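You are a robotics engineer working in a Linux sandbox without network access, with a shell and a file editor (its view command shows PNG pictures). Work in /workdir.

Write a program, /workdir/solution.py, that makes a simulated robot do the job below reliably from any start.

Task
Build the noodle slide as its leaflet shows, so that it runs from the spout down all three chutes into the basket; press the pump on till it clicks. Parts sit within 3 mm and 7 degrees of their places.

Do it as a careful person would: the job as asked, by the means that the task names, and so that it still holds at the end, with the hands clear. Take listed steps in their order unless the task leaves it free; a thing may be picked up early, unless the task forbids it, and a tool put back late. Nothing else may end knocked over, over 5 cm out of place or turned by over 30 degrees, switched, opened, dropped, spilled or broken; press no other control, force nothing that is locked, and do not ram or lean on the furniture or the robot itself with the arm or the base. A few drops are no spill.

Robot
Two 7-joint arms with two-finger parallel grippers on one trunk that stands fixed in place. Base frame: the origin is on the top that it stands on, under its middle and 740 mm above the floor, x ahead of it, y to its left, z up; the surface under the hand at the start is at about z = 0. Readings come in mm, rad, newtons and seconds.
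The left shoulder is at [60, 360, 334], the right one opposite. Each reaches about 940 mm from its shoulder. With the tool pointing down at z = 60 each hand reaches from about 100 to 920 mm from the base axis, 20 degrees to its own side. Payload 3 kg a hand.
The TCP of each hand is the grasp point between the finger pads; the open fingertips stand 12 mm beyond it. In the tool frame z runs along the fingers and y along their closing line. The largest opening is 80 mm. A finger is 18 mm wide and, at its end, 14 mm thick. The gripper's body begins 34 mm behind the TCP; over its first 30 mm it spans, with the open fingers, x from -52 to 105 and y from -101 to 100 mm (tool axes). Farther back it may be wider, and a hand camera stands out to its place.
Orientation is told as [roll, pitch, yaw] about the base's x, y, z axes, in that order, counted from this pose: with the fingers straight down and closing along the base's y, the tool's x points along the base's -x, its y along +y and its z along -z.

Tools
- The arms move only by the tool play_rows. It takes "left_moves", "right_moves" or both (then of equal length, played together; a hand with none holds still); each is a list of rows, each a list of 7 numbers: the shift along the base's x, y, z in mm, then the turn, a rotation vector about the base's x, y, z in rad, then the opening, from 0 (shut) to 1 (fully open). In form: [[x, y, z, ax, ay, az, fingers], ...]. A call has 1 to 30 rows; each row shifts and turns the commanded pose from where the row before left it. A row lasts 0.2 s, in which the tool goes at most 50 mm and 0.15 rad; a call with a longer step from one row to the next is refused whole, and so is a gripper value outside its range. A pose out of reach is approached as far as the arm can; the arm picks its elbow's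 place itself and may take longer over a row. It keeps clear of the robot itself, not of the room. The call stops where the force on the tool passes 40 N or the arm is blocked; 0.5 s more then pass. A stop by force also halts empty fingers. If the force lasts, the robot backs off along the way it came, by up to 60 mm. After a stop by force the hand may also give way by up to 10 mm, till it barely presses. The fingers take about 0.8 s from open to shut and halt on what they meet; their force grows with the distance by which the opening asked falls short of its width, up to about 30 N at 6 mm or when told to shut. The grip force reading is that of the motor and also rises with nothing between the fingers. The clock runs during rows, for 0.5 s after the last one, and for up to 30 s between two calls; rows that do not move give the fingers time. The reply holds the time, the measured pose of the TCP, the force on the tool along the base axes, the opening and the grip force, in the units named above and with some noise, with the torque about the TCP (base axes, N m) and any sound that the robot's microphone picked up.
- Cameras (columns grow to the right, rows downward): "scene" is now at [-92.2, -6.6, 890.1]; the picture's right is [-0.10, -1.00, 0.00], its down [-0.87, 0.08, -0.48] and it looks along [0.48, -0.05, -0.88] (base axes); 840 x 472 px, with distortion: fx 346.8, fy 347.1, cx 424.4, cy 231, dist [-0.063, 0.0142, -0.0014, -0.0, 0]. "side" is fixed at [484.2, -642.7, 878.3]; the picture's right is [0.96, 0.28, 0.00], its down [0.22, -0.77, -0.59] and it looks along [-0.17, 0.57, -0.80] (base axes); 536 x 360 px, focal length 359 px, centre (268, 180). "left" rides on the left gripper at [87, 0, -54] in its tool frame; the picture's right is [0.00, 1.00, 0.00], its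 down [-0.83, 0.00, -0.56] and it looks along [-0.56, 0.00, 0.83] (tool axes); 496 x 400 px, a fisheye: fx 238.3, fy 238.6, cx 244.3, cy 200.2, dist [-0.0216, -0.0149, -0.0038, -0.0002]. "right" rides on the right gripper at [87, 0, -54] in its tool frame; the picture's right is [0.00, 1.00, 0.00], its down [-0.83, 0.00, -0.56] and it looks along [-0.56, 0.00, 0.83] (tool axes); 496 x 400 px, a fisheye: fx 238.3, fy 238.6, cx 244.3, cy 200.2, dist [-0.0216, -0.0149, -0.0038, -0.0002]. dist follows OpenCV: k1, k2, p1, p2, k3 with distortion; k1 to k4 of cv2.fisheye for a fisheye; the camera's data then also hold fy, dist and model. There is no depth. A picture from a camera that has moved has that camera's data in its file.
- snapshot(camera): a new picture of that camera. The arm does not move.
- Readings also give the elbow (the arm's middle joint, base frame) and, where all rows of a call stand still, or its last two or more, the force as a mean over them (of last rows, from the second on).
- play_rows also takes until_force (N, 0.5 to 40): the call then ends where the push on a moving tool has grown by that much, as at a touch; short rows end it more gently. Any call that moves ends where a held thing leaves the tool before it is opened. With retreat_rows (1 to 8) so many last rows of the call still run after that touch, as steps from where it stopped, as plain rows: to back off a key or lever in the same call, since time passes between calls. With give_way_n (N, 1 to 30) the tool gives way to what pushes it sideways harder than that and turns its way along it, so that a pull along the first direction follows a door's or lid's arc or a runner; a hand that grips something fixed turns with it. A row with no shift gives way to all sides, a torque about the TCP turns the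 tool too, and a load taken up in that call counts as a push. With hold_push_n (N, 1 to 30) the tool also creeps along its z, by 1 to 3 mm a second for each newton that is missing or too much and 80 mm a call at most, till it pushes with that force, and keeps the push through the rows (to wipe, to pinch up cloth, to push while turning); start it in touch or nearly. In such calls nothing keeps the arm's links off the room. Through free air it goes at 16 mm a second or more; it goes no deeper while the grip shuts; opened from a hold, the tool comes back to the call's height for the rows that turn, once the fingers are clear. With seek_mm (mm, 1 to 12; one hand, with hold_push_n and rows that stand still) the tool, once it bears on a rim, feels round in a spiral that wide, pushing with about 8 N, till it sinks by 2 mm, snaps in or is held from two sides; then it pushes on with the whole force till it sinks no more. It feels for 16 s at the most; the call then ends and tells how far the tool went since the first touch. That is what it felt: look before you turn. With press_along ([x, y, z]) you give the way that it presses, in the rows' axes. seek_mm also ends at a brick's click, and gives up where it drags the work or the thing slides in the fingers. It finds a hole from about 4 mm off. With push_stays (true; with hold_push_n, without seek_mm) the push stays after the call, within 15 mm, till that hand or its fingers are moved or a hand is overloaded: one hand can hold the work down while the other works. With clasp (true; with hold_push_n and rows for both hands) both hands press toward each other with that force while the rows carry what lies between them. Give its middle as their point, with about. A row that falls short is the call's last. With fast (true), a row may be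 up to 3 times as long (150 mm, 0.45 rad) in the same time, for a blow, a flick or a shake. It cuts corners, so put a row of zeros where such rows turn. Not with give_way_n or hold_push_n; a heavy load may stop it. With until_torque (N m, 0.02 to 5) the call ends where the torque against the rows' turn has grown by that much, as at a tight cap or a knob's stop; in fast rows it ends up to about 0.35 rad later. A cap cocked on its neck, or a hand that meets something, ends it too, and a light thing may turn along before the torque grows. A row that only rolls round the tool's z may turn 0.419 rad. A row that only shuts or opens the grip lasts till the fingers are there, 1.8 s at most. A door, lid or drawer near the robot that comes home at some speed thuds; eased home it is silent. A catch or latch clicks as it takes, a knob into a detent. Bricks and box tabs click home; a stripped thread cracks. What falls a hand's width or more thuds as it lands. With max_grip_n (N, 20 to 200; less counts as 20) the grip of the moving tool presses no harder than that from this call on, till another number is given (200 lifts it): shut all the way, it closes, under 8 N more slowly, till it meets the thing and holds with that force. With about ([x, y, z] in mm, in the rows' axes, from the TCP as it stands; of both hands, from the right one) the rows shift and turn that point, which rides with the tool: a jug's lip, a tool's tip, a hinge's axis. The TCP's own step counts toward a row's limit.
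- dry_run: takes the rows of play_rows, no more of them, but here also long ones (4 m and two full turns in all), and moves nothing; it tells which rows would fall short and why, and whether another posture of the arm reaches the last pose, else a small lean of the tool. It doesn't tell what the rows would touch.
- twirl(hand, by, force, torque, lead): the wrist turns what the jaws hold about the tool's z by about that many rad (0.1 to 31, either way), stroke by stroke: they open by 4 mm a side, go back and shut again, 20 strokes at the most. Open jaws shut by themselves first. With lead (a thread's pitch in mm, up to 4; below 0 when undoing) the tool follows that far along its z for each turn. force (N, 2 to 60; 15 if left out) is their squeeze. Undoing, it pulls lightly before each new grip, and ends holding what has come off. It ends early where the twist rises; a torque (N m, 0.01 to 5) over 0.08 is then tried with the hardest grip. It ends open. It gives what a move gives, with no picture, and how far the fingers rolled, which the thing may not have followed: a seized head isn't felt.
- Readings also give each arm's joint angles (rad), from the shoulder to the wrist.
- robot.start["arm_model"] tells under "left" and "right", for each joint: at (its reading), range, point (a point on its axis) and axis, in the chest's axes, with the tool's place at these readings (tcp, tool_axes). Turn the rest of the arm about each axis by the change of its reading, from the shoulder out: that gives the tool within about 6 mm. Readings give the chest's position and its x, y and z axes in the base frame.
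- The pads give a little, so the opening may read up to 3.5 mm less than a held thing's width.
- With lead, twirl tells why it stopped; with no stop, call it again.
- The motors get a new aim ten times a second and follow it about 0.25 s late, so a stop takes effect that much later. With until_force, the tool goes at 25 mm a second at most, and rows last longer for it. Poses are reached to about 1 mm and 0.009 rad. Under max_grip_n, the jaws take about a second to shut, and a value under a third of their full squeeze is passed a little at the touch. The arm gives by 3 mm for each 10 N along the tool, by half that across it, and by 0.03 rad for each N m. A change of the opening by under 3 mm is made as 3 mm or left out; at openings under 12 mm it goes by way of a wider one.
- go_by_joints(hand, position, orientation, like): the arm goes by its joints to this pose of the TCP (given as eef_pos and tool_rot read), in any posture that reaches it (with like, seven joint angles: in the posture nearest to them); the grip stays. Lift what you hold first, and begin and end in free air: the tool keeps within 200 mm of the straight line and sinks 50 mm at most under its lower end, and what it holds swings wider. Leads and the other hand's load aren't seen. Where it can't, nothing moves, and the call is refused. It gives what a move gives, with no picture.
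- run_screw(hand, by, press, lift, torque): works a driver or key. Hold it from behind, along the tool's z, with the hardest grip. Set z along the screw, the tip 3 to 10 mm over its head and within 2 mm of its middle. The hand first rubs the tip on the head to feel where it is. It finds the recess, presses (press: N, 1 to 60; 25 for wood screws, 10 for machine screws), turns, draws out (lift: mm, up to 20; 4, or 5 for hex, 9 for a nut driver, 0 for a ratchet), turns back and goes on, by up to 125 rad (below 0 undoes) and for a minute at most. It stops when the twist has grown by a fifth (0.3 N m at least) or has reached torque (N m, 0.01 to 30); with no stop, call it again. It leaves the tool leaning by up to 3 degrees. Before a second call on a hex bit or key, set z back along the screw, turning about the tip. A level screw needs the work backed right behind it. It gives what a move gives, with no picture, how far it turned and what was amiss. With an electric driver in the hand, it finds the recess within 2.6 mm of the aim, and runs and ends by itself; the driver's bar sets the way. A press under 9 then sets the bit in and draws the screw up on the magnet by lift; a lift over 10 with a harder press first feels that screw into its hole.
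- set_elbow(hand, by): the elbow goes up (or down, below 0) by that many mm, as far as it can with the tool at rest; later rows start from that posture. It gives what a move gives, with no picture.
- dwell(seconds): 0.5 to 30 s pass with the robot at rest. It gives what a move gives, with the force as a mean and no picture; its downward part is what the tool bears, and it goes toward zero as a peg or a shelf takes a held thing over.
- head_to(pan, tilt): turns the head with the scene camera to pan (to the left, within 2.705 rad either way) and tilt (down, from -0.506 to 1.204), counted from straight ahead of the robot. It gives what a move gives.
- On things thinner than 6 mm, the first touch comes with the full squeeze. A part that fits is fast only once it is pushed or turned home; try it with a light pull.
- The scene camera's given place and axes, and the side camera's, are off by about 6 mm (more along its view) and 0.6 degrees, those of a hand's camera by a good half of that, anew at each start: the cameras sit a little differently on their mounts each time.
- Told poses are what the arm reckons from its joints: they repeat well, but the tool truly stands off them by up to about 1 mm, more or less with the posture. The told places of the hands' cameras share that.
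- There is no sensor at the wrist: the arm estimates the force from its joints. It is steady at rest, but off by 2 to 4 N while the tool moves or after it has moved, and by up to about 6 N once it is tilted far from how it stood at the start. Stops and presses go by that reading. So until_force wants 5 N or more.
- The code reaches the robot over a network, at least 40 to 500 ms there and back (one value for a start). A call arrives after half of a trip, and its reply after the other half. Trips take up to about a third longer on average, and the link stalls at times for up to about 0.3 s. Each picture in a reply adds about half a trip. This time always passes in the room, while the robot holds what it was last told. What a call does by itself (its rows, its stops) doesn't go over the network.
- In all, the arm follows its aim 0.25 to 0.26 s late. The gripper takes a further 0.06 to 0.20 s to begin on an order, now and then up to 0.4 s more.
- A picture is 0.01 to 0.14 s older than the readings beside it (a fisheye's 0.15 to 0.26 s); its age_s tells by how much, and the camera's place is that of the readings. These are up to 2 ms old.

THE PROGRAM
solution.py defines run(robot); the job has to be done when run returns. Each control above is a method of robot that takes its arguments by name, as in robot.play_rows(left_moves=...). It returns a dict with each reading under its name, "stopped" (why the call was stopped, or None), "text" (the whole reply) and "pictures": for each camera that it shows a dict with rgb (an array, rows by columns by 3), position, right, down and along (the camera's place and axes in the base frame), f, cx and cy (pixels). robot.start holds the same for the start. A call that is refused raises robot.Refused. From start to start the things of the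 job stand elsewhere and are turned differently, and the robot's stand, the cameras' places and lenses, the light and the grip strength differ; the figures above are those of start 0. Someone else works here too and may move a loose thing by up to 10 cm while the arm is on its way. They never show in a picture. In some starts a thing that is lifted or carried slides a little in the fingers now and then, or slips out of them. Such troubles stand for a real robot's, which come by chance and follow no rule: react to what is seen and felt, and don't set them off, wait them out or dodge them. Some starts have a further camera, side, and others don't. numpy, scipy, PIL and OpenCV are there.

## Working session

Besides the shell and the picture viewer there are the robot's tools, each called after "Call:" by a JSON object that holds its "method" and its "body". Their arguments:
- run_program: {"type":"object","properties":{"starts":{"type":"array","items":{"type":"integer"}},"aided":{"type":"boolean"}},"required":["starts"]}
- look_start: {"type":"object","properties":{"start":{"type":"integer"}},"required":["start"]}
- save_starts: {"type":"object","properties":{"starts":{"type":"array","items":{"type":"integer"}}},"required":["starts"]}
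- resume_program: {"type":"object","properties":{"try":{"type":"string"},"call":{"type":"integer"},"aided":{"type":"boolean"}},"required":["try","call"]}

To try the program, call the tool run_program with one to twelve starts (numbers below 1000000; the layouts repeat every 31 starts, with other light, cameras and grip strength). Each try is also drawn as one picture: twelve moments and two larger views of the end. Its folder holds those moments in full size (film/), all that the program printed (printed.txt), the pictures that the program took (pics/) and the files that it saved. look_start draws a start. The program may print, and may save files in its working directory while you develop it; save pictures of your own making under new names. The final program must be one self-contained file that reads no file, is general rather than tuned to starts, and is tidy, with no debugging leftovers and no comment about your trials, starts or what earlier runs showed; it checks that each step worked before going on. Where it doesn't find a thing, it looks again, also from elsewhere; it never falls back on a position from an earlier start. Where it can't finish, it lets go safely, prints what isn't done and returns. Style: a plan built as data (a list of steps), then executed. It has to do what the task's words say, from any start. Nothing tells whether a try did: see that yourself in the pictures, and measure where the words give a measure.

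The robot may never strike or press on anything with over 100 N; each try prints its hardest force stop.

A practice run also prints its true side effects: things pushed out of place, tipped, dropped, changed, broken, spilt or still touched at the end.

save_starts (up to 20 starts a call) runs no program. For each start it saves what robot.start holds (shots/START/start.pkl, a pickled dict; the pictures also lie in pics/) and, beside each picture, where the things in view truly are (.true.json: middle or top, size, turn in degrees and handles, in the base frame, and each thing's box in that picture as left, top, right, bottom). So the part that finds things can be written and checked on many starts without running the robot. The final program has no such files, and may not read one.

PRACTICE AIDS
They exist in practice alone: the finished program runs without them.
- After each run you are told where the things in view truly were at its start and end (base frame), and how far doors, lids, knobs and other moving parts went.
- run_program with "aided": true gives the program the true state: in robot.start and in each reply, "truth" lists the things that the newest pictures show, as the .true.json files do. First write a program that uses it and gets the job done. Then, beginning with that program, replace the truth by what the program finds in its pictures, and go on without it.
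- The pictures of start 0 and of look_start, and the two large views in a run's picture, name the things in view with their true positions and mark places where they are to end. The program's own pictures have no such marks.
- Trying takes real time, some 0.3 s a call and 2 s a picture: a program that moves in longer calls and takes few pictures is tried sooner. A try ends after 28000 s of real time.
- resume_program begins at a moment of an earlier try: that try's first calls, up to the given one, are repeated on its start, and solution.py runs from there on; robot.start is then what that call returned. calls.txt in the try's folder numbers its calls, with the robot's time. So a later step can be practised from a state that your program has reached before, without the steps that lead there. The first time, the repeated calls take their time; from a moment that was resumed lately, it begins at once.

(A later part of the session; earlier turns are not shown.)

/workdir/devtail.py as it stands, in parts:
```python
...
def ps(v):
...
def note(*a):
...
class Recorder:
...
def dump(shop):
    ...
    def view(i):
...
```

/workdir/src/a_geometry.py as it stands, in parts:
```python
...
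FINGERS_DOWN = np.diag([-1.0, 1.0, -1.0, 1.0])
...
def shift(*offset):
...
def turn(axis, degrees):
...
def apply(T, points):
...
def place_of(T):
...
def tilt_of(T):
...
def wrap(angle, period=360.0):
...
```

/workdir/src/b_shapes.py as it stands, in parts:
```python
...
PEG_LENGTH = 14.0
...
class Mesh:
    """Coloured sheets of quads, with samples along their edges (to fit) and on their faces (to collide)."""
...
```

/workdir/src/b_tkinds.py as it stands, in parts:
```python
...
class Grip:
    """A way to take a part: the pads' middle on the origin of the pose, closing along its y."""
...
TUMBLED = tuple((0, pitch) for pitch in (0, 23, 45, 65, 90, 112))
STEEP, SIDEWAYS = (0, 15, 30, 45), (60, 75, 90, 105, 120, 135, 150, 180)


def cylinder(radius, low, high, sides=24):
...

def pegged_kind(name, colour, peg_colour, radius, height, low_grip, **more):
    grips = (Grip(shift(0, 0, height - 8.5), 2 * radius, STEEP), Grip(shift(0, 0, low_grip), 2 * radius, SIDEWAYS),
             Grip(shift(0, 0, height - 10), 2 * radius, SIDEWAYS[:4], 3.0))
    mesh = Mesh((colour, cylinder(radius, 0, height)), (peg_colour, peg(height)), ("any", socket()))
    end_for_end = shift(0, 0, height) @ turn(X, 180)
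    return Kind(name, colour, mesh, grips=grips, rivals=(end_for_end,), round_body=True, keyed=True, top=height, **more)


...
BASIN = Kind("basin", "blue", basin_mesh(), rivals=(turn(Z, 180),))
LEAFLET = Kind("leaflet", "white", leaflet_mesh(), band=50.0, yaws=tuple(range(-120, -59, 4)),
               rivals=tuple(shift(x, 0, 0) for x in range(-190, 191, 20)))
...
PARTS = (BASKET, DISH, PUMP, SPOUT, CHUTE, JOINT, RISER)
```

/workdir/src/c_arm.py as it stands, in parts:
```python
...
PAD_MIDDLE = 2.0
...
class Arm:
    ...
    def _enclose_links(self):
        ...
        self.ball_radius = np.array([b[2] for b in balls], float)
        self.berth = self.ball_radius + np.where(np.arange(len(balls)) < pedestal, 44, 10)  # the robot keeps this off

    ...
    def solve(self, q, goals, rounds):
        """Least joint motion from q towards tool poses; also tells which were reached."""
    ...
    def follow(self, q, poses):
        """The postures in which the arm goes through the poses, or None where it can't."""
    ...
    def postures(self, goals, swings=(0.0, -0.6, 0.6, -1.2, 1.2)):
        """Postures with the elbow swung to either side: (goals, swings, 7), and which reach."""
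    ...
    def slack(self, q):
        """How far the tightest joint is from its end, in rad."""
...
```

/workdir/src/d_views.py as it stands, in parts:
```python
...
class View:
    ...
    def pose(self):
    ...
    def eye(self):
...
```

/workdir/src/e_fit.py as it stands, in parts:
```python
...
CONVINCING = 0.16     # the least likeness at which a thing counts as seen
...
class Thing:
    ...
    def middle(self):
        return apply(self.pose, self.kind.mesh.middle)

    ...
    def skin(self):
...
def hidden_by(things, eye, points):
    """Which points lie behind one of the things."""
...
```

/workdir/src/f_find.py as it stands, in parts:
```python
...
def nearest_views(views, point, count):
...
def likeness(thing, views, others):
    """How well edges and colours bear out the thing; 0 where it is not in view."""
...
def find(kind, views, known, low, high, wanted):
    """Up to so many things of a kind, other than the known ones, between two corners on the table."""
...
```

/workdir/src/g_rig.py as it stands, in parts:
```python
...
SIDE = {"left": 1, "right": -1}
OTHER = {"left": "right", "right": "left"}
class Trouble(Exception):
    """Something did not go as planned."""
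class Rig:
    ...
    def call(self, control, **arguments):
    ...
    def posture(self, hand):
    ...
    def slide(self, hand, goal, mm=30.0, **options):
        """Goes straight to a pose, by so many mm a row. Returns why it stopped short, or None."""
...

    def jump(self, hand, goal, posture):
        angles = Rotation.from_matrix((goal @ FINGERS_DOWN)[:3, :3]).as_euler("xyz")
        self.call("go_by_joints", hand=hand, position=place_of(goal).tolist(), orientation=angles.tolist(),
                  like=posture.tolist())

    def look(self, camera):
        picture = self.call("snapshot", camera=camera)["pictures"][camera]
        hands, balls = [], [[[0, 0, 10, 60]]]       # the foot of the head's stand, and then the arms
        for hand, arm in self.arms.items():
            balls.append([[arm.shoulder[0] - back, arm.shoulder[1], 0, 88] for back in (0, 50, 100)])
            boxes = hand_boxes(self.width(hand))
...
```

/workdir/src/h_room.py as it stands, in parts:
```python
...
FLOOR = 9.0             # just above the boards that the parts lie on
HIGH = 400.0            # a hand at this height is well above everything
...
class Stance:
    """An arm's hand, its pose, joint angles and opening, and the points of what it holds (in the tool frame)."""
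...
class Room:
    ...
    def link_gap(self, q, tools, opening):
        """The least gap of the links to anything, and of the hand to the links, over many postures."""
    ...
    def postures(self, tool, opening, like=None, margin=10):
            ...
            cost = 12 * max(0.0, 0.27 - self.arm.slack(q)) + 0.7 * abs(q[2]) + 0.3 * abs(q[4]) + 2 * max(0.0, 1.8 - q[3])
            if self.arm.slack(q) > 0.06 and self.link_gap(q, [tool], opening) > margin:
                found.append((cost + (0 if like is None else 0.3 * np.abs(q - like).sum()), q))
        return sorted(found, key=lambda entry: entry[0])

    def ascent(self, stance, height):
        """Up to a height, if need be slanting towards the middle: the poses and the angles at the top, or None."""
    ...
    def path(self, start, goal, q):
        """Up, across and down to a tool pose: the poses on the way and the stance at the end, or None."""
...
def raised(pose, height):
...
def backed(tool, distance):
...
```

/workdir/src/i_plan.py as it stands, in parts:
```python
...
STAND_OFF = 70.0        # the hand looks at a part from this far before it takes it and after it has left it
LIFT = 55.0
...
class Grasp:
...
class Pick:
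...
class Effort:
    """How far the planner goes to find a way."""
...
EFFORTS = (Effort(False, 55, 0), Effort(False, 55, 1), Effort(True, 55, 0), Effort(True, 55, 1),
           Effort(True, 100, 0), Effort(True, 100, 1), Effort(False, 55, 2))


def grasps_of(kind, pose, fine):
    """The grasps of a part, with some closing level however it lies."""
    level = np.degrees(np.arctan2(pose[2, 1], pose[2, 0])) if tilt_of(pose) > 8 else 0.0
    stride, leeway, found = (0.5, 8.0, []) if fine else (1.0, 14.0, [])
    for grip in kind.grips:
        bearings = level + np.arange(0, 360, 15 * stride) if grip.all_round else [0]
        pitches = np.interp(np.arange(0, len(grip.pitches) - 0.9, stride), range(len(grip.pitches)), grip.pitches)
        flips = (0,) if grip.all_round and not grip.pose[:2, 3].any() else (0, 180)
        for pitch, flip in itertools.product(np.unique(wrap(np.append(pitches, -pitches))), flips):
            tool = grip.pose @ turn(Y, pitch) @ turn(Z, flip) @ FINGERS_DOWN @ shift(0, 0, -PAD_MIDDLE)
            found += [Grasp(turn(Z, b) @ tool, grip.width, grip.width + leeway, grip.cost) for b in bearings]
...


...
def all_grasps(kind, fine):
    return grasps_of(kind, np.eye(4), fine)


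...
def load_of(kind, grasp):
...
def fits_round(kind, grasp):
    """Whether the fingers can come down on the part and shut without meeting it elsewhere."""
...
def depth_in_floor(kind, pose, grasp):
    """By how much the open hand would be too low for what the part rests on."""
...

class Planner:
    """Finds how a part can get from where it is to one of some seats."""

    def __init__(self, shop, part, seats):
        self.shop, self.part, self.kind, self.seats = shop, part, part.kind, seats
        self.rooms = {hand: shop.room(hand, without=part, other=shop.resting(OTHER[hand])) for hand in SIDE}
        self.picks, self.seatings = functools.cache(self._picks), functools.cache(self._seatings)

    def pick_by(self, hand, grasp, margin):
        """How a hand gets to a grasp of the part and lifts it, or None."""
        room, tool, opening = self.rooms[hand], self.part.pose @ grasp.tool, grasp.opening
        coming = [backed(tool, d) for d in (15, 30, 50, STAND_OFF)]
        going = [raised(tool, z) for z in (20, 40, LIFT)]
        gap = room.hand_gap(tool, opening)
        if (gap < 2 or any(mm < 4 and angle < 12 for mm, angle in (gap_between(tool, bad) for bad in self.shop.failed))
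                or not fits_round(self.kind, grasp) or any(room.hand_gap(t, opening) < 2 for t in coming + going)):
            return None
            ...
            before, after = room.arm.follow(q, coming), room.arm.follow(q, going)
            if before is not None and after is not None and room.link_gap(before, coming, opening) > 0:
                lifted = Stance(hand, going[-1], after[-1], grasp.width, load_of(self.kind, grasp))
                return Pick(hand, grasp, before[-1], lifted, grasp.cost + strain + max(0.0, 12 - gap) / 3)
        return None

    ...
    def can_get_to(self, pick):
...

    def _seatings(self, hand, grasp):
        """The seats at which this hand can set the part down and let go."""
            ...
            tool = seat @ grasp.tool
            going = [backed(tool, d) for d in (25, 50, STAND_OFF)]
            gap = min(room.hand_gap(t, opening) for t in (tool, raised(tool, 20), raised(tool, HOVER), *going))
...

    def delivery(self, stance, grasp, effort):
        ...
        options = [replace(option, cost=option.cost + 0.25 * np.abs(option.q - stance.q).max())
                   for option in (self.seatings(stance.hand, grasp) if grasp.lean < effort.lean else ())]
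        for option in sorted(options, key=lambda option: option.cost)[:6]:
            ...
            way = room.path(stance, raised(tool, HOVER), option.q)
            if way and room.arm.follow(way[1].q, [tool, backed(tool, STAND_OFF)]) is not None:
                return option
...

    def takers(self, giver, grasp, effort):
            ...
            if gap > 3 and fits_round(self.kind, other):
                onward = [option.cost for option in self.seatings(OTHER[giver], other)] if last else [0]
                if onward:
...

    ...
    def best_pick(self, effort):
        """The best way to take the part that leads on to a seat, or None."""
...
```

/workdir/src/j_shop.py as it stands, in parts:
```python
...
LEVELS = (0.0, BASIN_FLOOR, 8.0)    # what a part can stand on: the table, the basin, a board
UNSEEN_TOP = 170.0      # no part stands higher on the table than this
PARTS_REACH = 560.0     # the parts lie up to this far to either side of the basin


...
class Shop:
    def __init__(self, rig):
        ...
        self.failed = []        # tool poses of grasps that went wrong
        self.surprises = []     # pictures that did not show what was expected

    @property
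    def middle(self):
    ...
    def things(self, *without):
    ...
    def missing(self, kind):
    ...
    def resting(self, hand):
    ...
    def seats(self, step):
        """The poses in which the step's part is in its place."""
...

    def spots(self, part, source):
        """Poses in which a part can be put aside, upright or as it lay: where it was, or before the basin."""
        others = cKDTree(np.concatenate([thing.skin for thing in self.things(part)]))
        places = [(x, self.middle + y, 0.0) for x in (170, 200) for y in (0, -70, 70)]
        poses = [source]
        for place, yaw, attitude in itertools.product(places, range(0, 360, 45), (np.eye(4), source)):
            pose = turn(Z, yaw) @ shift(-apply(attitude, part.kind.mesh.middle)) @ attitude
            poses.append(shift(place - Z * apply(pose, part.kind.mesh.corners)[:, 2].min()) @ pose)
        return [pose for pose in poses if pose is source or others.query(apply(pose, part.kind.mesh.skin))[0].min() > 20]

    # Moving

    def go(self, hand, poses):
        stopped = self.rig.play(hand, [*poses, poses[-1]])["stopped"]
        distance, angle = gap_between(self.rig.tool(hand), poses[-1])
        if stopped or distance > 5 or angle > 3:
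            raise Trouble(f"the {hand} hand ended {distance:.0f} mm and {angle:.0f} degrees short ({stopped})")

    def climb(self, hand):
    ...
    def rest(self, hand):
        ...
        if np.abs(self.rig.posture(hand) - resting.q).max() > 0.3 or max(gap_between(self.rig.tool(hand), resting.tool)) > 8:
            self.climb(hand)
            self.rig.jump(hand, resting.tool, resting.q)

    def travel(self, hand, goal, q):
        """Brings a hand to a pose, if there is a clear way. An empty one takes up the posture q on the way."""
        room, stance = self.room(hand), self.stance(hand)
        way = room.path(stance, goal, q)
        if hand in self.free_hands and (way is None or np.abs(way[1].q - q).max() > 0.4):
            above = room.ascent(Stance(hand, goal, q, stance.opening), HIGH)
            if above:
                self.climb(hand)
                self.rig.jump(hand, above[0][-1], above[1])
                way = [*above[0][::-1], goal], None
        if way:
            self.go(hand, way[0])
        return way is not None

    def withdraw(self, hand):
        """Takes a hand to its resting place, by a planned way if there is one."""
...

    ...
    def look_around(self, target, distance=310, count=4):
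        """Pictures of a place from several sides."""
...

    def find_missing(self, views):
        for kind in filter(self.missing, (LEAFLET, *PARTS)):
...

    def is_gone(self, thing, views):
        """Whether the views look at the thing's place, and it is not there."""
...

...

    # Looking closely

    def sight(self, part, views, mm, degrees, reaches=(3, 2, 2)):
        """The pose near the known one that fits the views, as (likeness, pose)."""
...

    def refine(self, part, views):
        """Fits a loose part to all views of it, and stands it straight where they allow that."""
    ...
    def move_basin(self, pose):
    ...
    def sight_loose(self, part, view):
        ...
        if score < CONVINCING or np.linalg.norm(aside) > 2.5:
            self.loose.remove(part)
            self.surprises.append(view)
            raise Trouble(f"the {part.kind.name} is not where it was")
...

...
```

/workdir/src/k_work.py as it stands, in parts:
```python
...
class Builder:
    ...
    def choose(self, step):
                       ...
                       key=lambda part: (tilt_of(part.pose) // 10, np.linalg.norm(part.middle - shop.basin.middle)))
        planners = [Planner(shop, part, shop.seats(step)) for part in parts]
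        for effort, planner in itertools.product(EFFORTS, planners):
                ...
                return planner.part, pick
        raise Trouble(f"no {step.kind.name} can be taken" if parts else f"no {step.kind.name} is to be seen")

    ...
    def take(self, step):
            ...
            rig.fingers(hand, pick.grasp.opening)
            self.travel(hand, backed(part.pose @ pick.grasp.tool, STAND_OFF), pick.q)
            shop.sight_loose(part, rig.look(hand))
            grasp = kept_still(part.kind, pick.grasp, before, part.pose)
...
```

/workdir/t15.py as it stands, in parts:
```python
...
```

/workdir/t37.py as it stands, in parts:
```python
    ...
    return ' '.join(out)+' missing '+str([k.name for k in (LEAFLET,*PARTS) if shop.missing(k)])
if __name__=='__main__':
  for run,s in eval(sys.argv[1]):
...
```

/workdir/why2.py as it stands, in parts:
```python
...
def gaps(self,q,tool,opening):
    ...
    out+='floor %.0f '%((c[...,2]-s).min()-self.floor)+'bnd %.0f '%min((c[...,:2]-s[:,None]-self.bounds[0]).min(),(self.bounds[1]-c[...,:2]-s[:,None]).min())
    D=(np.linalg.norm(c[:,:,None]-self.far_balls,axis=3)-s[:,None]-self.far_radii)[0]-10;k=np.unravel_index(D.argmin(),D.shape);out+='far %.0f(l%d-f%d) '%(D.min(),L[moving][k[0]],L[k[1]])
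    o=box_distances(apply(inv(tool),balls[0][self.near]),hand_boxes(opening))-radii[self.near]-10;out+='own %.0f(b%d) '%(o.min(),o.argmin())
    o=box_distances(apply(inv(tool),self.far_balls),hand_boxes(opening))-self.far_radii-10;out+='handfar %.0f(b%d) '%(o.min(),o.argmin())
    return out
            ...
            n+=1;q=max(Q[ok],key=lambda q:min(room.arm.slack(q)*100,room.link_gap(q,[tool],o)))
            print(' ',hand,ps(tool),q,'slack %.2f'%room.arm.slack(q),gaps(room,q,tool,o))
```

```bash
cd /workdir && export OMP_NUM_THREADS=1 OPENBLAS_NUM_THREADS=1 && python - <<'E'
from sub import *
redef('j_shop','''    def is_gone(self''','''    # Looking closely''','''    def seen_in_place(self, thing, views):
        """Whether the views show a thing where it is believed to be; None where too few of them look there."""
        others = self.things(thing)
        close = nearest_views([v for v in views if not hidden_by(others, v.eye, thing.middle[None])[0]], thing.middle, 4)
        return self.sight(thing, close, 0.4, 1)[0] > 0.8 * CONVINCING if len(close) > 1 else None

    def forget(self, part):
        self.loose.remove(part)
        self.leads.append(part.middle)

    def take_stock(self, views):
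        """Drops from the books what the views show to be gone, and looks in them for all that is missing."""
        close = [view for view in nearest_views(views, self.basin.middle, 5) if np.linalg.norm(view.eye - self.basin.middle) < 450]
        if len(close) > 1 and not self.follow_basin(close):
            centre = self.basin.middle[:2]
            for found in find(BASIN, close, [], centre - 130, centre + 130, 1):
                self.move_basin(found.pose)
                self.follow_basin(close)
        seen = {part: self.seen_in_place(part, views) for part in self.loose if part.kind in PARTS}
        gone = [part for part in seen if seen[part] is False]
        note("gone", *(p.kind.name for p in gone), *(p.pose for p in gone)) if gone else None  #DEV
        for part in seen:       # a board takes along all that is on it
            if not seen[part] and any(np.linalg.norm(part.middle - other.middle) < BOARD for other in gone):
                self.forget(part)
        self.find_missing(views)
        for stack in self.stacks.values():
            if stack and not self.missing(stack[-1].kind) and self.seen_in_place(stack[-1], views) is False:
                note("doubted", stack[-1].kind.name, stack[-1].pose)  #DEV
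                for part in self.find(stack[-1].kind, views, 1):
                    if likeness(part, part.views, self.things()) > 1.5 * CONVINCING:
                        note("come off", part.kind.name, part.pose)  #DEV
                        self.loose.append(part)
                        stack.pop()

    def search(self):
        """Looks from more places for as long as something is missing, first where it was last seen."""
        self.floor = UNSEEN_TOP
        places = [np.array([x, self.middle + y, 20]) for x, y in SEARCHED]
        visited = []
        while any(map(self.missing, (LEAFLET, *PARTS))) and (self.leads or places):
            place = np.array([*(self.leads or places).pop(0)[:2], 20])
            if all(np.linalg.norm(place - earlier) > 90 for earlier in visited):
                note("search", place, *(k.name for k in (LEAFLET, *PARTS) if self.missing(k)))  #DEV
                visited.append(place)
                self.take_stock(self.look_around(place, 340))
        self.floor, self.leads = FLOOR, []

    def look_again(self, place):
        """Finds out what has moved near a place."""
        for hand in SIDE:
            self.climb(hand)
        self.floor = UNSEEN_TOP
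        views, self.surprises = self.surprises + self.look_around(np.array([*place[:2], 20])), []
        self.take_stock(views)
        self.search()

''')
redef('j_shop','''    def find_missing''','''    def seen_in_place''','''    def find(self, kind, views, wanted):
        x, reach = ((500, 750), 250) if kind is LEAFLET else ((60, 680), PARTS_REACH)
        low, high = np.column_stack([x, self.middle + np.array([-reach, reach])])
        return find(kind, views, self.things(), low, high, wanted)

    def find_missing(self, views):
        for kind in filter(self.missing, (LEAFLET, *PARTS)):
            for thing in self.find(kind, views, self.missing(kind)):
                self.loose.append(thing)
                if kind in PARTS:
                    self.refine(thing, thing.views)

''')
sub('j_shop','''PARTS_REACH = 560.0     # the parts lie up to this far to either side of the basin
''','''PARTS_REACH = 640.0     # the parts lie up to this far to either side of the basin
BOARD = 400.0           # parts on one board lie within this of each other
SEARCHED = ((370, 0), (220, -280), (220, 280), (500, -280), (500, 280), (170, 0), (560, 0), (350, -480), (350, 480))
''')
sub('j_shop','''        self.surprises = []     # pictures that did not show what was expected
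''','''        self.surprises = []     # pictures that did not show what was expected
        self.leads = []         # where missing parts were last seen
''')
sub('j_shop','''            self.loose.remove(part)
            self.surprises.append(view)''','''            self.forget(part)
            self.surprises.append(view)''')
redef('j_shop','''    def travel(self''','''    def withdraw''','''    def travel(self, hand, goal, q):
        """Brings a hand to a pose, if there is a clear way. An empty one takes up the posture q on the way."""
        room, stance = self.room(hand), self.stance(hand)
        way = room.path(stance, goal, q)
        if hand in self.free_hands and (way is None or np.abs(way[1].q - q).max() > 0.4):
            above = room.ascent(Stance(hand, goal, q, stance.opening), HIGH)
            if above:
                self.climb(hand)
                jumped = self.rig.jump(hand, above[0][-1], above[1])
                way = ([*above[0][::-1], goal], None) if jumped else room.path(self.stance(hand), goal, q)
        if way:
            self.go(hand, way[0])
        return way is not None

''')
redef('g_rig','''    def jump''','''    def look''','''    def jump(self, hand, goal, posture):
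        """Goes by the joints to a pose and posture. Tells whether the robot found a way."""
        angles = Rotation.from_matrix((goal @ FINGERS_DOWN)[:3, :3]).as_euler("xyz")
        try:
            return not self.call("go_by_joints", hand=hand, position=place_of(goal).tolist(), orientation=angles.tolist(),
                                 like=posture.tolist())["stopped"]
        except Trouble:
            return False

''')
sub('j_shop','''            self.climb(hand)
            self.rig.jump(hand, resting.tool, resting.q)
''','''            self.climb(hand)
            if not self.rig.jump(hand, resting.tool, resting.q):
                self.rig.slide(hand, shift(place_of(resting.tool) - place_of(self.rig.tool(hand))) @ self.rig.tool(hand))
                if not self.rig.jump(hand, resting.tool, resting.q):
                    raise Trouble(f"the {hand} hand does not get to its resting place")
''')
sub('k_work','''            self.travel(hand, backed(part.pose @ pick.grasp.tool, STAND_OFF), pick.q)
            shop.sight_loose''','''            shop.failed.append(part.pose @ pick.grasp.tool)
            self.travel(hand, backed(part.pose @ pick.grasp.tool, STAND_OFF), pick.q)
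            shop.failed.pop()
            shop.sight_loose''')
E
cat > why.py <<'E'
from t15 import *
from why2 import gaps
def reasons(pl,hand,fine,show=0):
    C=collections.Counter();room=pl.rooms[hand];part=pl.part;n=0
    for grasp in grasps_of(pl.kind,part.pose,fine):
        tool=part.pose@grasp.tool;tilt=tilt_of(tool@FINGERS_DOWN)
        if tilt>=62: continue
        short=depth_in_floor(pl.kind,part.pose,grasp)/-tool[2,2]
        if short>=5: C['floor']+=1;continue
        grasp=replace(grasp,tool=backed(grasp.tool,short));tool=part.pose@grasp.tool;o=grasp.opening
        coming=[backed(tool,d) for d in (15,30,50,STAND_OFF)];going=[raised(tool,z) for z in (20,40,LIFT)]
        if not fits_round(pl.kind,grasp): C['self']+=1;continue
        if room.hand_gap(tool,o)<2: C['gap']+=1;continue
        if any(room.hand_gap(t,o)<2 for t in coming+going): C['gapway']+=1;continue
        (Q,),(ok,)=room.arm.postures(tool)
        if not ok.any(): C['noIK']+=1;continue
        if not room.postures(tool,o,margin=0 if fine else 10):
            C['links']+=1;q=max(Q[ok],key=lambda q:min(room.arm.slack(q)*100-6,room.link_gap(q,[tool],o)))
            if n<show: n+=1;print('    ',ps(tool),'lean %.0f'%grasp.lean,q,'slack %.2f'%room.arm.slack(q),gaps(room,q,tool,o))
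            continue
        p=pl.pick_by(hand,grasp,0 if fine else 10)
        if not p: C['follow']+=1;continue
        if not pl.can_get_to(p): C['ascent']+=1;continue
        C['ok lean%.0f'%(round(grasp.lean/15)*15)]+=1
    return dict(C)
if __name__=='__main__':
  for r,k in eval(sys.argv[1]):
    shop,B,st=upto(r,k)
    for part in [p for p in shop.loose if p.kind is st.kind]:
        pl=Planner(shop,part,shop.seats(st));print(r,st,ps(part.pose),part.middle.round())
        for hand in SIDE: print('  ',hand,reasons(pl,hand,True,int(sys.argv[2]) if len(sys.argv)>2 else 0))
E
python - <<'E'
from sub import *
sub('why2.py','-self.far_radii)[0]-10','-self.far_berth)[0]')
sub('why2.py','-radii[self.near]-10','-self.arm.berth[self.near]')
sub('why2.py','-self.far_radii-10','-self.far_berth')
E
cat > t39.py <<'E'
from t37 import *
R=pickle.load(open('ref.pkl','rb'))
for run,s in eval(sys.argv[1]):
    shop,views=offsurvey(run);pickle.dump(([(t.kind.name,t.pose) for t in shop.things()],shop.rig.mounts),open(f'tmp/ref{s%31}.pkl','wb'))
E
(python t39.py "[('018',36),(0,0),(3,3),(6,6),(9,9),(14,14)]" &  python t39.py "[(18,18),(21,21),(23,23),(24,24),(30,30)]"; wait)
python - <<'E'
import pickle,glob
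R=pickle.load(open('ref.pkl','rb'))
for f in glob.glob('tmp/ref*.pkl'): R[int(f[7:-4])]=pickle.load(open(f,'rb'))
pickle.dump(R,open('ref.pkl','wb'));print(sorted(R))
E
python why.py "[(0,10),(3,2),(24,9),('018:318',10)]" 3
```

```text
[0, 3, 5, 6, 9, 11, 14, 18, 21, 23, 24, 30]
0 fit joint (third green post) (190.7 -415.9 15.0 y-179.0 t90.0) [ 163. -421.   15.]
     (182.2 -417.5 16.8 y-169.3 t22.5) lean 112 [ 1.06  1.42  0.66  0.76 -0.3   1.11 -1.61] slack 0.31 cloud 26(l3@[ 53.  14. 360.]) floor 89 bnd 167 far 27(l6-f0) own 497(b10) handfar -5(b1) 
     (183.6 -416.4 20.8 y-170.8 t23.6) lean 112 [ 1.21  1.19  0.23  1.06  0.25  0.83 -1.86] slack 0.54 cloud -2(l3@[ 53.  14. 390.]) floor 92 bnd 185 far 13(l5-f0) own 497(b10) handfar -9(b1) 
     (181.9 -417.5 16.9 y-169.3 t15.0) lean 105 [ 1.09  1.37  0.59  0.8  -0.37  1.08 -1.53] slack 0.35 cloud 15(l3@[ 53.  14. 360.]) floor 95 bnd 163 far 9(l5-f0) own 500(b10) handfar -12(b0) 
   left {'floor': 582, 'noIK': 30, 'links': 54}
     (156.0 -422.4 16.8 y-169.3 t45.0) lean 45 [ 0.25 -0.87 -2.3   3.04  1.95 -0.03 -1.06] slack 0.00 cloud inf(l2@[ 472. -399.    8.]) floor 59 bnd 3 far 561(l2-f3) own -106(b1) handfar 582(b0) 
     (182.9 -418.0 20.2 y-168.3 t16.7) lean 105 [ 0.31  0.59 -0.93  2.92 -1.93 -0.39 -2.04] slack 0.12 cloud inf(l2@[ 472. -399.    8.]) floor 97 bnd 52 far 518(l2-f3) own -11(b1) handfar 585(b6) 
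     (181.9 -417.5 16.9 y-169.3 t15.0) lean 105 [ 0.39  0.48 -0.96  3.02 -1.73 -0.21 -2.17] slack 0.01 cloud inf(l2@[ 472. -399.    8.]) floor 95 bnd 83 far 504(l2-f3) own -12(b0) handfar 569(b6) 
   right {'floor': 582, 'links': 55, 'noIK': 29}
3 fit pump (black post) (271.1 -401.5 28.6 y-120.8 t90.2) [ 256. -427.   29.]
     (264.7 -409.8 33.0 y-122.1 t16.7) lean 97 [ 1.07  1.13  0.36  1.2  -0.66  0.64 -0.45] slack 0.59 cloud 32(l3@[ 53.  14. 420.]) floor 110 bnd 206 far 12(l5-f0) own 471(b10) handfar -17(b1) 
     (264.6 -410.5 32.0 y-121.1 t15.0) lean 90 [ 1.14  1.18  0.33  1.07 -0.67  0.82 -0.43] slack 0.55 cloud 14(l3@[ 53.  14. 405.]) floor 110 bnd 190 far -3(l5-f0) own 485(b10) handfar -27(b2) 
     (264.1 -410.9 33.1 y-120.1 t16.8) lean 82 [ 1.21  1.25  0.3   0.89 -0.68  1.02 -0.44] slack 0.47 cloud -8(l3@[ 53.  14. 375.]) floor 110 bnd 171 far -13(l5-f0) own 499(b10) handfar -32(b2) 
   left {'floor': 503, 'noIK': 56, 'gap': 85, 'links': 22}
     (251.6 -434.4 30.2 y-124.1 t45.6) lean 45 [ 0.09  0.33 -0.78  2.93  1.38  1.02  0.08] slack 0.11 cloud 106(l6@[ 311. -438.   50.]) floor 71 bnd -14 far 530(l2-f3) own -2(b0) handfar 656(b1) 
     (251.5 -434.0 29.9 y-121.0 t45.2) lean 45 [-1.08  0.22  0.28  2.97  1.34  0.72 -0.05] slack 0.06 cloud 110(l6@[ 311. -438.   50.]) floor 72 bnd -2 far 565(l2-f3) own -6(b1) handfar 651(b0) 
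     (251.2 -434.2 30.2 y-117.9 t45.6) lean 45 [-0.58  0.22 -0.2   2.99  1.52  0.84 -0.27] slack 0.04 cloud 115(l6@[ 309. -435.   50.]) floor 71 bnd 9 far 552(l2-f3) own -16(b1) handfar 646(b6) 
   right {'floor': 503, 'links': 78, 'gap': 85}
24 fit joint (third green post) (183.9 -259.9 15.1 y-132.5 t90.3) [ 162. -277.   15.]
     (155.5 -281.2 17.0 y-143.1 t45.3) lean 45 [ 2.08  1.25 -0.73  1.25  0.1   1.32 -0.96] slack 0.47 cloud -45(l2@[-27.  48. 390.]) floor 58 bnd 154 far -134(l5-f0) own 461(b0) handfar -106(b1) 
     (177.1 -265.7 19.3 y-142.6 t10.4) lean 97 [ 1.26  0.78  0.11  1.77  0.15  0.67 -1.27] slack 0.95 cloud 1(l3@[ 39.  39. 510.]) floor 100 bnd 296 far 15(l6-f0) own 430(b1) handfar -1(b0) 
     (176.5 -265.5 17.1 y-143.1 t7.2) lean 97 [ 1.28  0.75  0.09  1.87  0.11  0.47 -1.25] slack 0.98 cloud -1(l3@[ 39.  39. 510.]) floor 99 bnd 317 far 14(l6-f0) own 420(b10) handfar -1(b0) 
   left {'floor': 582, 'links': 77, 'ok lean105': 6, 'gap': 1}
     (155.5 -281.2 17.0 y-143.1 t45.3) lean 45 [-2.75  0.97 -0.36  3.02 -2.46  0.16  1.94] slack 0.02 cloud 141(l6@[ 150. -193.   23.]) floor 59 bnd -12 far 468(l4-f0) own -106(b1) handfar 461(b0) 
     (178.6 -264.8 20.8 y-141.6 t23.4) lean 112 [-1.14  0.67  1.07  3.04 -1.32  0.75 -2.46] slack 0.00 cloud 91(l6@[ 193. -191.   28.]) floor 92 bnd -20 far 445(l5-f0) own 16(b1) handfar 420(b2) 
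     (176.9 -265.1 16.9 y-143.1 t22.2) lean 112 [-0.95  0.57  1.04  3.04 -1.33  0.7  -2.29] slack 0.00 cloud 81(l6@[ 193. -191.   28.]) floor 90 bnd 26 far 418(l5-f0) own 15(b1) handfar 408(b1) 
   right {'floor': 582, 'links': 47, 'noIK': 36, 'gap': 1}
24 fit joint (third green post) (193.0 -184.0 14.6 y-150.8 t90.0) [ 165. -182.   15.]
     (157.4 -181.3 16.8 y175.7 t45.0) lean 45 [ 1.01  0.77  0.59  2.06 -1.54  1.15 -0.52] slack 0.96 cloud 26(l4@[ 53. -14. 405.]) floor 59 bnd 236 far 1(l4-f1) own 327(b0) handfar -23(b0) 
     (183.5 -183.8 18.3 y175.7 t7.5) lean 90 [ 1.38  0.63 -0.03  2.06 -0.04  0.59 -1.82] slack 0.98 cloud 3(l3@[ 28.  48. 540.]) floor 100 bnd 296 far 25(l5-f1) own 353(b1) handfar -3(b2) 
     (182.9 -183.9 19.3 y175.2 t10.6) lean 82 [ 1.49  0.62 -0.12  2.08 -0.18  0.55 -1.68] slack 0.96 cloud -5(l3@[ 14.  53. 540.]) floor 100 bnd 275 far 7(l5-f1) own 351(b1) handfar -18(b2) 
   left {'floor': 582, 'links': 42, 'ok lean105': 18, 'ok lean90': 16, 'ok lean75': 3, 'follow': 2, 'ok lean120': 2, 'ok lean135': 1}
     (157.4 -181.3 16.8 y175.7 t45.0) lean 45 [ 0.67  0.38  0.72  3.   -1.77  1.05  0.13] slack 0.04 cloud 62(l5@[ -0. -55. 180.]) floor 59 bnd 236 far 312(l3-f3) own -23(b0) handfar 327(b0) 
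     (184.1 -184.0 19.3 y176.2 t10.6) lean 97 [ 2.32  0.42 -1.    2.99  1.94  0.54 -3.65] slack 0.00 cloud 7(l3@[ 14. -53. 540.]) floor 100 bnd 184 far 278(l3-f3) own 10(b0) handfar 356(b1) 
     (183.5 -183.8 18.3 y175.7 t7.5) lean 90 [-0.16  0.4   0.62  2.88 -2.41  0.17 -0.23] slack 0.16 cloud 91(l6@[ 180. -255.   29.]) floor 100 bnd 170 far 406(l5-f0) own -3(b2) handfar 353(b1) 
   right {'floor': 582, 'links': 49, 'follow': 29, 'noIK': 4, 'ok lean120': 1, 'ok lean135': 1}
018:318 fit joint (third green post) (223.7 -359.5 8.0 y-171.2 t0.0) [ 224. -359.   36.]
     (224.2 -358.4 43.1 y-118.7 t37.5) lean 37 [ 0.86  0.98  0.55  1.68  0.46  0.18 -1.42] slack 0.75 cloud 51(l4@[264. -24. 154.]) floor 89 bnd 288 far 65(l6-f0) own 421(b10) handfar -10(b1) 
     (224.1 -358.4 43.1 y-111.2 t37.5) lean 37 [ 0.87  0.98  0.55  1.71  0.39  0.06 -1.24] slack 0.64 cloud 46(l4@[264. -24. 154.]) floor 82 bnd 293 far 57(l6-f0) own 411(b10) handfar -21(b1) 
     (223.9 -358.3 43.1 y-103.7 t37.5) lean 37 [ 0.9   0.97  0.52  1.74  0.3  -0.04 -1.02] slack 0.54 cloud 44(l4@[264. -24. 154.]) floor 76 bnd 296 far 49(l6-f0) own 403(b10) handfar -32(b1) 
   left {'floor': 192, 'ok lean30': 21, 'links': 414, 'noIK': 131, 'follow': 5, 'ok lean15': 22, 'ok lean0': 16, 'ok lean45': 8, 'ok lean60': 7}
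     (224.5 -358.6 43.1 y-133.7 t37.5) lean 37 [-0.97  0.23  1.06  2.99 -0.86  0.83 -2.98] slack 0.05 cloud inf(l2@[563. 157.  16.]) floor 97 bnd 95 far 466(l4-f0) own 16(b1) handfar 478(b6) 
     (224.4 -358.5 43.1 y-126.2 t37.5) lean 37 [-0.92  0.21  1.06  3.   -0.92  0.82 -3.01] slack 0.03 cloud inf(l2@[563. 157.  16.]) floor 97 bnd 106 far 463(l5-f0) own 3(b1) handfar 459(b6) 
     (224.2 -358.4 43.1 y-118.7 t37.5) lean 37 [-0.1   0.09  0.35  3.04 -0.83  0.69 -3.13] slack 0.00 cloud inf(l2@[563. 157.  16.]) floor 96 bnd 165 far 445(l2-f3) own -10(b1) handfar 442(b6) 
   right {'floor': 192, 'ok lean30': 7, 'follow': 16, 'links': 445, 'noIK': 126, 'ascent': 1, 'ok lean45': 14, 'ok lean60': 15}
```

```bash
cd /workdir && export OMP_NUM_THREADS=1 OPENBLAS_NUM_THREADS=1 && cat > t40.py <<'E'
from why import *
rng=np.random.default_rng(0)
for r,k in eval(sys.argv[1]):
    shop,B,st=upto(r,k)
    for part in [p for p in shop.loose if p.kind is st.kind][:1]:
        pl=Planner(shop,part,shop.seats(st));print(r,st,ps(part.pose),part.middle.round())
        level=np.degrees(np.arctan2(part.pose[2,1],part.pose[2,0]));w=part.kind.grips[0].width
        for hand in SIDE:
            room=pl.rooms[hand];A=room.arm;res=[]
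            for z,b,pitch in itertools.product((4,10,part.kind.top/2,part.kind.top-10,part.kind.top-4),(0,180),range(-150,151,10)):
                g=Grasp(turn(Z,level+b)@shift(0,0,z)@turn(Y,pitch)@FINGERS_DOWN@shift(0,0,-PAD_MIDDLE),w,w+8)
                tool=part.pose@g.tool
                if tilt_of(tool@FINGERS_DOWN)>65: continue
                short=depth_in_floor(part.kind,part.pose,g)/-tool[2,2]
                if short>5: continue
                tool=backed(tool,short)
                if room.hand_gap(tool,g.opening)<2: continue
                q,ok=A.solve(rng.uniform(A.low,A.high,(60,7)),tool,60);q=q[ok&(A.slack(q)>.06)]
                if not len(q): continue
                G=[room.link_gap(x,[tool],g.opening) for x in q];j=np.argmax(G)
                res.append((G[j],z,pitch,b,ps(tool),q[j],len(room.postures(tool,g.opening,margin=0))))
            res.sort(key=lambda e:-e[0]);print(hand,sum(e[0]>0 for e in res),sum(e[-1]>0 for e in res))
            for e in res[:5]: print('   %.0f'%e[0],*e[1:])
E
python t40.py "[(3,2),(0,10)]"
```

```text
3 fit pump (black post) (271.1 -401.5 28.6 y-120.8 t90.2) [ 256. -427.   29.]
left 0 0
   -3 41.0 -110 180 (250.3 -436.1 30.4 y-121.0 t19.8) [ 0.8   1.52  1.06  0.92 -1.01  0.91 -0.57] 0
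   -4 35.0 -100 180 (253.2 -431.2 30.5 y-121.0 t9.8) [ 1.09  1.37  0.51  0.76 -0.44  0.98 -0.7 ] 0
   -5 41.0 -100 180 (250.1 -436.4 30.4 y-121.0 t9.8) [ 1.03  1.49  0.83  0.64 -0.79  1.09 -0.64] 0
   -36 35.0 100 0 (253.2 -431.2 30.5 y59.0 t9.8) [ 1.71  1.62 -1.3   0.69  1.55  1.28  2.02] 0
   -41 41.0 110 0 (250.3 -436.1 30.4 y59.0 t19.8) [ 1.48  1.26 -0.34  0.94  0.77  0.83  1.95] 0
right 0 0
   -3 41.0 -110 180 (250.3 -436.1 30.4 y-121.0 t19.8) [-2.38 -0.59  2.21  2.71 -2.53 -0.26 -1.75] 0
   -3 41.0 110 0 (250.3 -436.1 30.4 y59.0 t19.8) [-2.11 -0.83  1.9   2.87 -1.78 -0.47  0.6 ] 0
   -4 35.0 -100 180 (253.2 -431.2 30.5 y-121.0 t9.8) [-2.74 -0.38  2.36  2.79 -2.4  -0.15 -2.11] 0
   -4 35.0 100 0 (253.2 -431.2 30.5 y59.0 t9.8) [-2.8  -0.39  2.52  2.72 -2.76 -0.16  1.48] 0
   -5 41.0 -100 180 (250.1 -436.4 30.4 y-121.0 t9.8) [ 0.38  0.37 -0.81  2.81 -2.32 -0.13 -2.25] 0
0 fit joint (third green post) (190.7 -415.9 15.0 y-179.0 t90.0) [ 163. -421.   15.]
left 0 0
   -3 4 -110 180 (187.5 -416.5 16.9 y-169.3 t20.0) [ 0.99  1.48  0.86  0.75 -0.58  1.14 -1.52] 0
   -8 10 -110 180 (181.6 -417.6 16.9 y-169.3 t20.0) [-2.05 -1.38 -2.57  0.78 -0.24  1.09 -1.6 ] 0
   -12 4 -100 180 (187.2 -416.5 17.0 y-169.3 t10.0) [ 1.2   1.31  0.36  0.82 -0.21  1.05 -1.55] 0
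   -16 21.0 -110 180 (170.8 -419.6 16.9 y-169.3 t20.0) [ 0.94  1.59  1.15  0.74 -0.91  1.21 -1.43] 0
   -17 10 -100 180 (181.3 -417.7 17.0 y-169.3 t10.0) [-2.02 -1.35 -2.58  0.81 -0.42  1.08 -1.48] 0
right 0 0
   -3 4 -110 180 (187.5 -416.5 16.9 y-169.3 t20.0) [-2.58 -0.67  2.19  2.86 -2.04 -0.4  -1.68] 0
   -8 10 -110 180 (181.6 -417.6 16.9 y-169.3 t20.0) [-2.59 -0.66  2.17  2.88 -2.   -0.38 -1.74] 0
   -12 4 -100 180 (187.2 -416.5 17.0 y-169.3 t10.0) [-0.23  0.31 -0.45  2.98 -2.13 -0.   -1.87] 0
   -16 21.0 -110 180 (170.8 -419.6 16.9 y-169.3 t20.0) [ 0.63  0.73 -1.06  2.96 -1.8  -0.45 -1.97] 0
   -16 4 130 0 (188.5 -416.3 17.0 y10.7 t40.0) [-1.61 -0.94  2.13  2.92  1.13  1.04 -1.03] 0
```

```bash
cd /workdir && export OMP_NUM_THREADS=1 OPENBLAS_NUM_THREADS=1 && python - <<'E'
from sub import *
sub('c_arm','pedestal, 44, 10)','pedestal, 41, 10)')
redef('b_tkinds','def pegged_kind','''    mesh = Mesh((colour, cylinder(radius, 0, height))''','''def pegged_kind(name, colour, peg_colour, radius, height, low_grip, **more):
    grips = [Grip(shift(0, 0, height - 8.5), 2 * radius, STEEP), Grip(shift(0, 0, low_grip), 2 * radius, SIDEWAYS),
             Grip(shift(0, 0, height - 10), 2 * radius, SIDEWAYS[:4], 3.0),
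             *(Grip(shift(0, 0, z), 2 * radius, (45, *SIDEWAYS[:6]), AWKWARD) for z in (4, height / 2, height - 4))]
    if height + PEG_LENGTH < 65:
        grips.append(Grip(shift(0, 0, (height + PEG_LENGTH) / 2) @ turn(X, 90), height + PEG_LENGTH, (0,), AWKWARD))
''')
sub('b_tkinds','''STEEP, SIDEWAYS = (0, 15, 30, 45), (60, 75, 90, 105, 120, 135, 150, 180)
''','''STEEP, SIDEWAYS = (0, 15, 30, 45), (60, 75, 90, 105, 120, 135, 150, 180)
AWKWARD = 5.0           # the cost of a grip that is for need only
''')
redef('i_plan','''    stride, leeway, found =''','''            tool = grip.pose @ turn(Y, pitch)''','''    stride, leeway, found = (0.5, 8.0, []) if fine else (1.0, 14.0, [])
    for grip in (grip for grip in kind.grips if fine or grip.cost < AWKWARD):
        bearings = level + np.arange(0, 360, 15 * stride) if grip.all_round else [0]
        pitches = np.interp(np.arange(0, len(grip.pitches) - 0.9, stride), range(len(grip.pitches)), grip.pitches)
        flips = (0,) if grip.all_round and np.allclose(grip.pose[:2, 2:], 0) else (0, 180)
        for pitch, flip in itertools.product(np.unique(wrap(np.append(pitches, -pitches))), flips):
''')
sub('i_plan','''    return grasps_of(kind, np.eye(4), fine)''','''    return [grasp for grasp in grasps_of(kind, np.eye(4), fine) if grasp.cost < AWKWARD]''')
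redef('i_plan','''class Planner:''','''    def pick_by''','''class Planner:
    """Finds how a part can get from a pose to one of some seats. With a goal, these are stops on the way there."""

    def __init__(self, shop, part, pose, seats, goal=()):
        self.shop, self.part, self.kind, self.pose, self.seats, self.goal = shop, part, part.kind, pose, seats, goal
        self.rooms = {hand: shop.room(hand, without=part, other=shop.resting(OTHER[hand])) for hand in SIDE}
        self.picks, self.seatings = functools.cache(self._picks), functools.cache(self._seatings)
        self.dead_ends = {}

    def leads_on(self, seat):
        if self.goal and id(seat) not in self.dead_ends:
            onward = Planner(self.shop, self.part, seat, self.goal)
            self.dead_ends[id(seat)] = not any(onward.best_pick(effort) for effort in EFFORTS[:2])
        return not self.dead_ends.get(id(seat))

''')
s=open('src/i_plan.py').read();s=s.replace('self.part.pose','self.pose');open('src/i_plan.py','w').write(s)
sub('i_plan','''            if before is not None and after is not None and room.link_gap(before, coming, opening) > 0:
                lifted = Stance(hand, going[-1], after[-1], grasp.width, load_of(self.kind, grasp))
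                return Pick(hand, grasp, before[-1], lifted, grasp.cost + strain + max(0.0, 12 - gap) / 3)
''','''            if before is not None and after is not None and room.link_gap(before, coming, opening) > 0:
                lifted = Stance(hand, going[-1], after[-1], grasp.width, load_of(self.kind, grasp))
                return Pick(hand, grasp, before[-1], lifted, grasp.cost + strain + max(0.0, 12 - gap) / 3)
''')
sub('h_room','''            if self.arm.slack(q) > 0.06 and self.link_gap(q, [tool], opening) > margin:
                found.append((cost + (0 if like is None else 0.3 * np.abs(q - like).sum()), q))
''','''            if self.arm.slack(q) > 0.06 and (gap := self.link_gap(q, [tool], opening)) > margin:
                found.append((cost + max(0.0, 10 - gap) + (0 if like is None else 0.3 * np.abs(q - like).sum()), q))
''')
redef('i_plan','''    def _seatings(self''','''            going = [backed(tool, d) for d in (25''','''    def _seatings(self, hand, grasp, lean):
        """The seats at which this hand can set the part down and let go, leaning by so many degrees at most."""
        room, opening, found = self.rooms[hand], grasp.opening, []
        for seat in self.seats:
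            tool = seat @ grasp.tool
            if tilt_of(tool @ FINGERS_DOWN) > lean:
                continue
''')
sub('i_plan','''                   for option in (self.seatings(stance.hand, grasp) if grasp.lean < effort.lean else ())]''','''                   for option in self.seatings(stance.hand, grasp, effort.lean) if not self.dead_ends.get(id(option.seat))]''')
sub('i_plan','''            if way and room.arm.follow(way[1].q, [tool, backed(tool, STAND_OFF)]) is not None:''','''            if way and room.arm.follow(way[1].q, [tool, backed(tool, STAND_OFF)]) is not None and self.leads_on(option.seat):''')
sub('i_plan','self.seatings(OTHER[giver], other)]','self.seatings(OTHER[giver], other, effort.lean)]')
sub('i_plan','''           Effort(True, 100, 0), Effort(True, 100, 1), Effort(False, 55, 2))
''','''           Effort(True, 100, 0), Effort(True, 100, 1))
ASIDE = (Effort(False, 55, 0), Effort(True, 65, 0))     # for setting a part down on the way
''')
redef('j_shop','''    def spots(self''','''    # Moving''','''    def spots(self, part, source):
        """Poses at the roomiest places in which a part can be put aside, upright or as it lay."""
        others = cKDTree(np.concatenate([thing.skin[:, :2] for thing in self.things(part)]))
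        places = np.array([(x, self.middle + side * y, LEVELS[-1])
                           for x in (280, 340, 400, 460) for y in (240, 300, 360) for side in SIDE.values()])
        room = np.minimum(others.query(places[:, :2])[0], 90) - np.linalg.norm(places[:, :2] - [380, 0], axis=1) / 8
        chosen, poses = [], []
        for place in places[np.argsort(-room)]:
            if len(chosen) < 3 and all(np.linalg.norm(place - other) > 100 for other in chosen):
                chosen.append(place)
        for place, yaw, attitude in itertools.product(chosen, range(0, 360, 45), (np.eye(4), source)):
            pose = turn(Z, yaw) @ shift(-apply(attitude, part.kind.mesh.middle)) @ attitude
            poses.append(shift(place - Z * apply(pose, part.kind.mesh.corners)[:, 2].min()) @ pose)
        return [pose for pose in poses if others.query(apply(pose, part.kind.mesh.skin)[:, :2])[0].min() > 15]

''')
redef('k_work','''        planners = [Planner(shop, part, shop.seats(step))''','''        raise Trouble(f"no {step.kind.name} can be taken"''','''        seats = shop.seats(step)
        direct = [Planner(shop, part, part.pose, seats) for part in parts]
        by_a_stop = [Planner(shop, part, part.pose, shop.spots(part, part.pose), seats) for part in parts]
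        for effort, planner in (*itertools.product(EFFORTS[:4], direct), *itertools.product(ASIDE, by_a_stop),
                                *itertools.product(EFFORTS[4:], direct)):
            pick = planner.best_pick(effort)
            if pick:
                note("effort", "a" if planner.goal else EFFORTS.index(effort)) if effort is not EFFORTS[0] else None  #DEV
                return planner.part, pick
''')
E
grep -n "Planner(" src/*.py; sed -i 's/pl=Planner(shop,part,shop.seats(st))/pl=Planner(shop,part,part.pose,shop.seats(st))/' why.py t40.py
(python t13.py "[0,3,21,23,24]" > tmp/p1.txt 2>&1 &  python t13.py "[30,6,9,14,18,5,11]" > tmp/p2.txt 2>&1; wait; cat tmp/p1.txt tmp/p2.txt)
```

```text
src/i_plan.py:119:            onward = Planner(self.shop, self.part, seat, self.goal)
src/k_work.py:33:        direct = [Planner(shop, part, part.pose, seats) for part in parts]
src/k_work.py:34:        by_a_stop = [Planner(shop, part, part.pose, shop.spots(part, part.pose), seats) for part in parts]
src/k_work.py:134:            plan = Planner(shop, hold.part, seats).onward(shop.stance(hold.hand), hold.grasp)
0 pu:r1 jo:ra(jo 33s) jo:l3 ch:l1
3 pu:l3 jo:r1 jo:r3 sp:l3
21 di:r1 pu:l1 jo:r3 jo:l3 ch:r1
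23 pu:l1 jo:l1 jo:l1 jo:r3 ch:l1
24 pu:l3 jo:l1 jo:r1 jo:l3(jo 15s) jo:la jo:l1
30 pu:ra(pu 18s) jo:l1
6 di:l1 pu:l1 jo:r1 jo:l1 jo:l1 jo:r1 ch:r2 sp:l0
9 ba:r0 pu:l1 jo:l1 jo:l3 jo:r3
14 pu:l1 jo:r1 ch:l0
18 pu:l1 jo:l1 jo:r3
5 pu:r1 ch11:FAIL(228.8 397.2 8.2 y-109.7 t0.0)
11 ba:r0 pu:l1
```

```bash
cd /workdir && export OMP_NUM_THREADS=1 OPENBLAS_NUM_THREADS=1 && cat >> why.py <<'E'
E
python why.py "[(5,11),(30,2)]" 4
```

```text
5 fit chute (third green post) (478.3 399.6 8.2 y-89.6 t0.0) [478. 401.  33.]
   left {'ok lean30': 19, 'ok lean15': 37, 'ok lean0': 20, 'ascent': 7, 'follow': 3, 'self': 4, 'floor': 4}
   right {'noIK': 68, 'ok lean30': 12, 'self': 4, 'ok lean15': 6, 'floor': 4}
30 fit pump (black post) (399.4 -384.0 28.2 y124.7 t89.8) [ 376. -402.   28.]
     (369.8 -405.3 33.6 y40.0 t20.9) lean 75 [ 1.33  1.38 -0.22  0.66 -0.15  0.97  2.08] slack 0.00 cloud -6(l3@[ 53.  14. 300.]) floor 107 bnd 199 far 72(l5-f0) own 496(b10) handfar 61(b4) 
     (379.7 -397.6 33.6 y40.0 t20.9) lean 75 [ 1.33  1.33 -0.22  0.76 -0.15  0.92  2.07] slack 0.01 cloud -4(l3@[ 53.  14. 315.]) floor 107 bnd 206 far 79(l4-f1) own 497(b10) handfar 69(b4) 
     (365.1 -409.0 33.6 y40.0 t20.9) lean 75 [ 1.53  1.6  -1.05  0.52  0.79  1.1   1.89] slack 0.13 cloud -2(l2@[ 39.  39. 330.]) floor 107 bnd 195 far 52(l5-f0) own 491(b10) handfar 57(b4) 
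   left {'floor': 1437, 'noIK': 112, 'gap': 325, 'ok lean60': 1, 'follow': 5, 'ok lean75': 5, 'links': 3, 'gapway': 2, 'self': 12, 'ok lean90': 4}
     (387.8 -391.1 34.2 y41.0 t26.6) lean 67 [-0.1   0.25  0.02  2.7   2.86  0.28 -3.65] slack 0.00 cloud 57(l4@[ 441. -430.  162.]) floor 102 bnd 134 far 524(l2-f3) own 59(b4) handfar 574(b6) 
     (369.8 -405.3 33.6 y40.0 t20.9) lean 75 [-0.75  0.3   0.45  2.69 -2.86  0.18  1.82] slack 0.00 cloud 65(l6@[ 276. -423.   63.]) floor 107 bnd 82 far 573(l2-f3) own 61(b4) handfar 574(b6) 
     (378.7 -398.2 34.2 y41.0 t26.6) lean 67 [-0.11  0.24  0.01  2.72  2.84  0.29 -3.64] slack 0.01 cloud 58(l6@[ 276. -423.   63.]) floor 102 bnd 128 far 525(l2-f3) own 52(b4) handfar 578(b6) 
     (379.7 -397.6 33.6 y40.0 t20.9) lean 75 [ 0.36  0.3  -0.35  2.66  2.86  0.17 -3.51] slack 0.00 cloud 53(l4@[ 439. -421.  161.]) floor 107 bnd 160 far 486(l2-f3) own 69(b4) handfar 570(b6) 
   right {'floor': 1437, 'ascent': 93, 'gap': 325, 'links': 4, 'ok lean60': 6, 'follow': 15, 'ok lean75': 7, 'gapway': 2, 'self': 12, 'ok lean90': 5}
```

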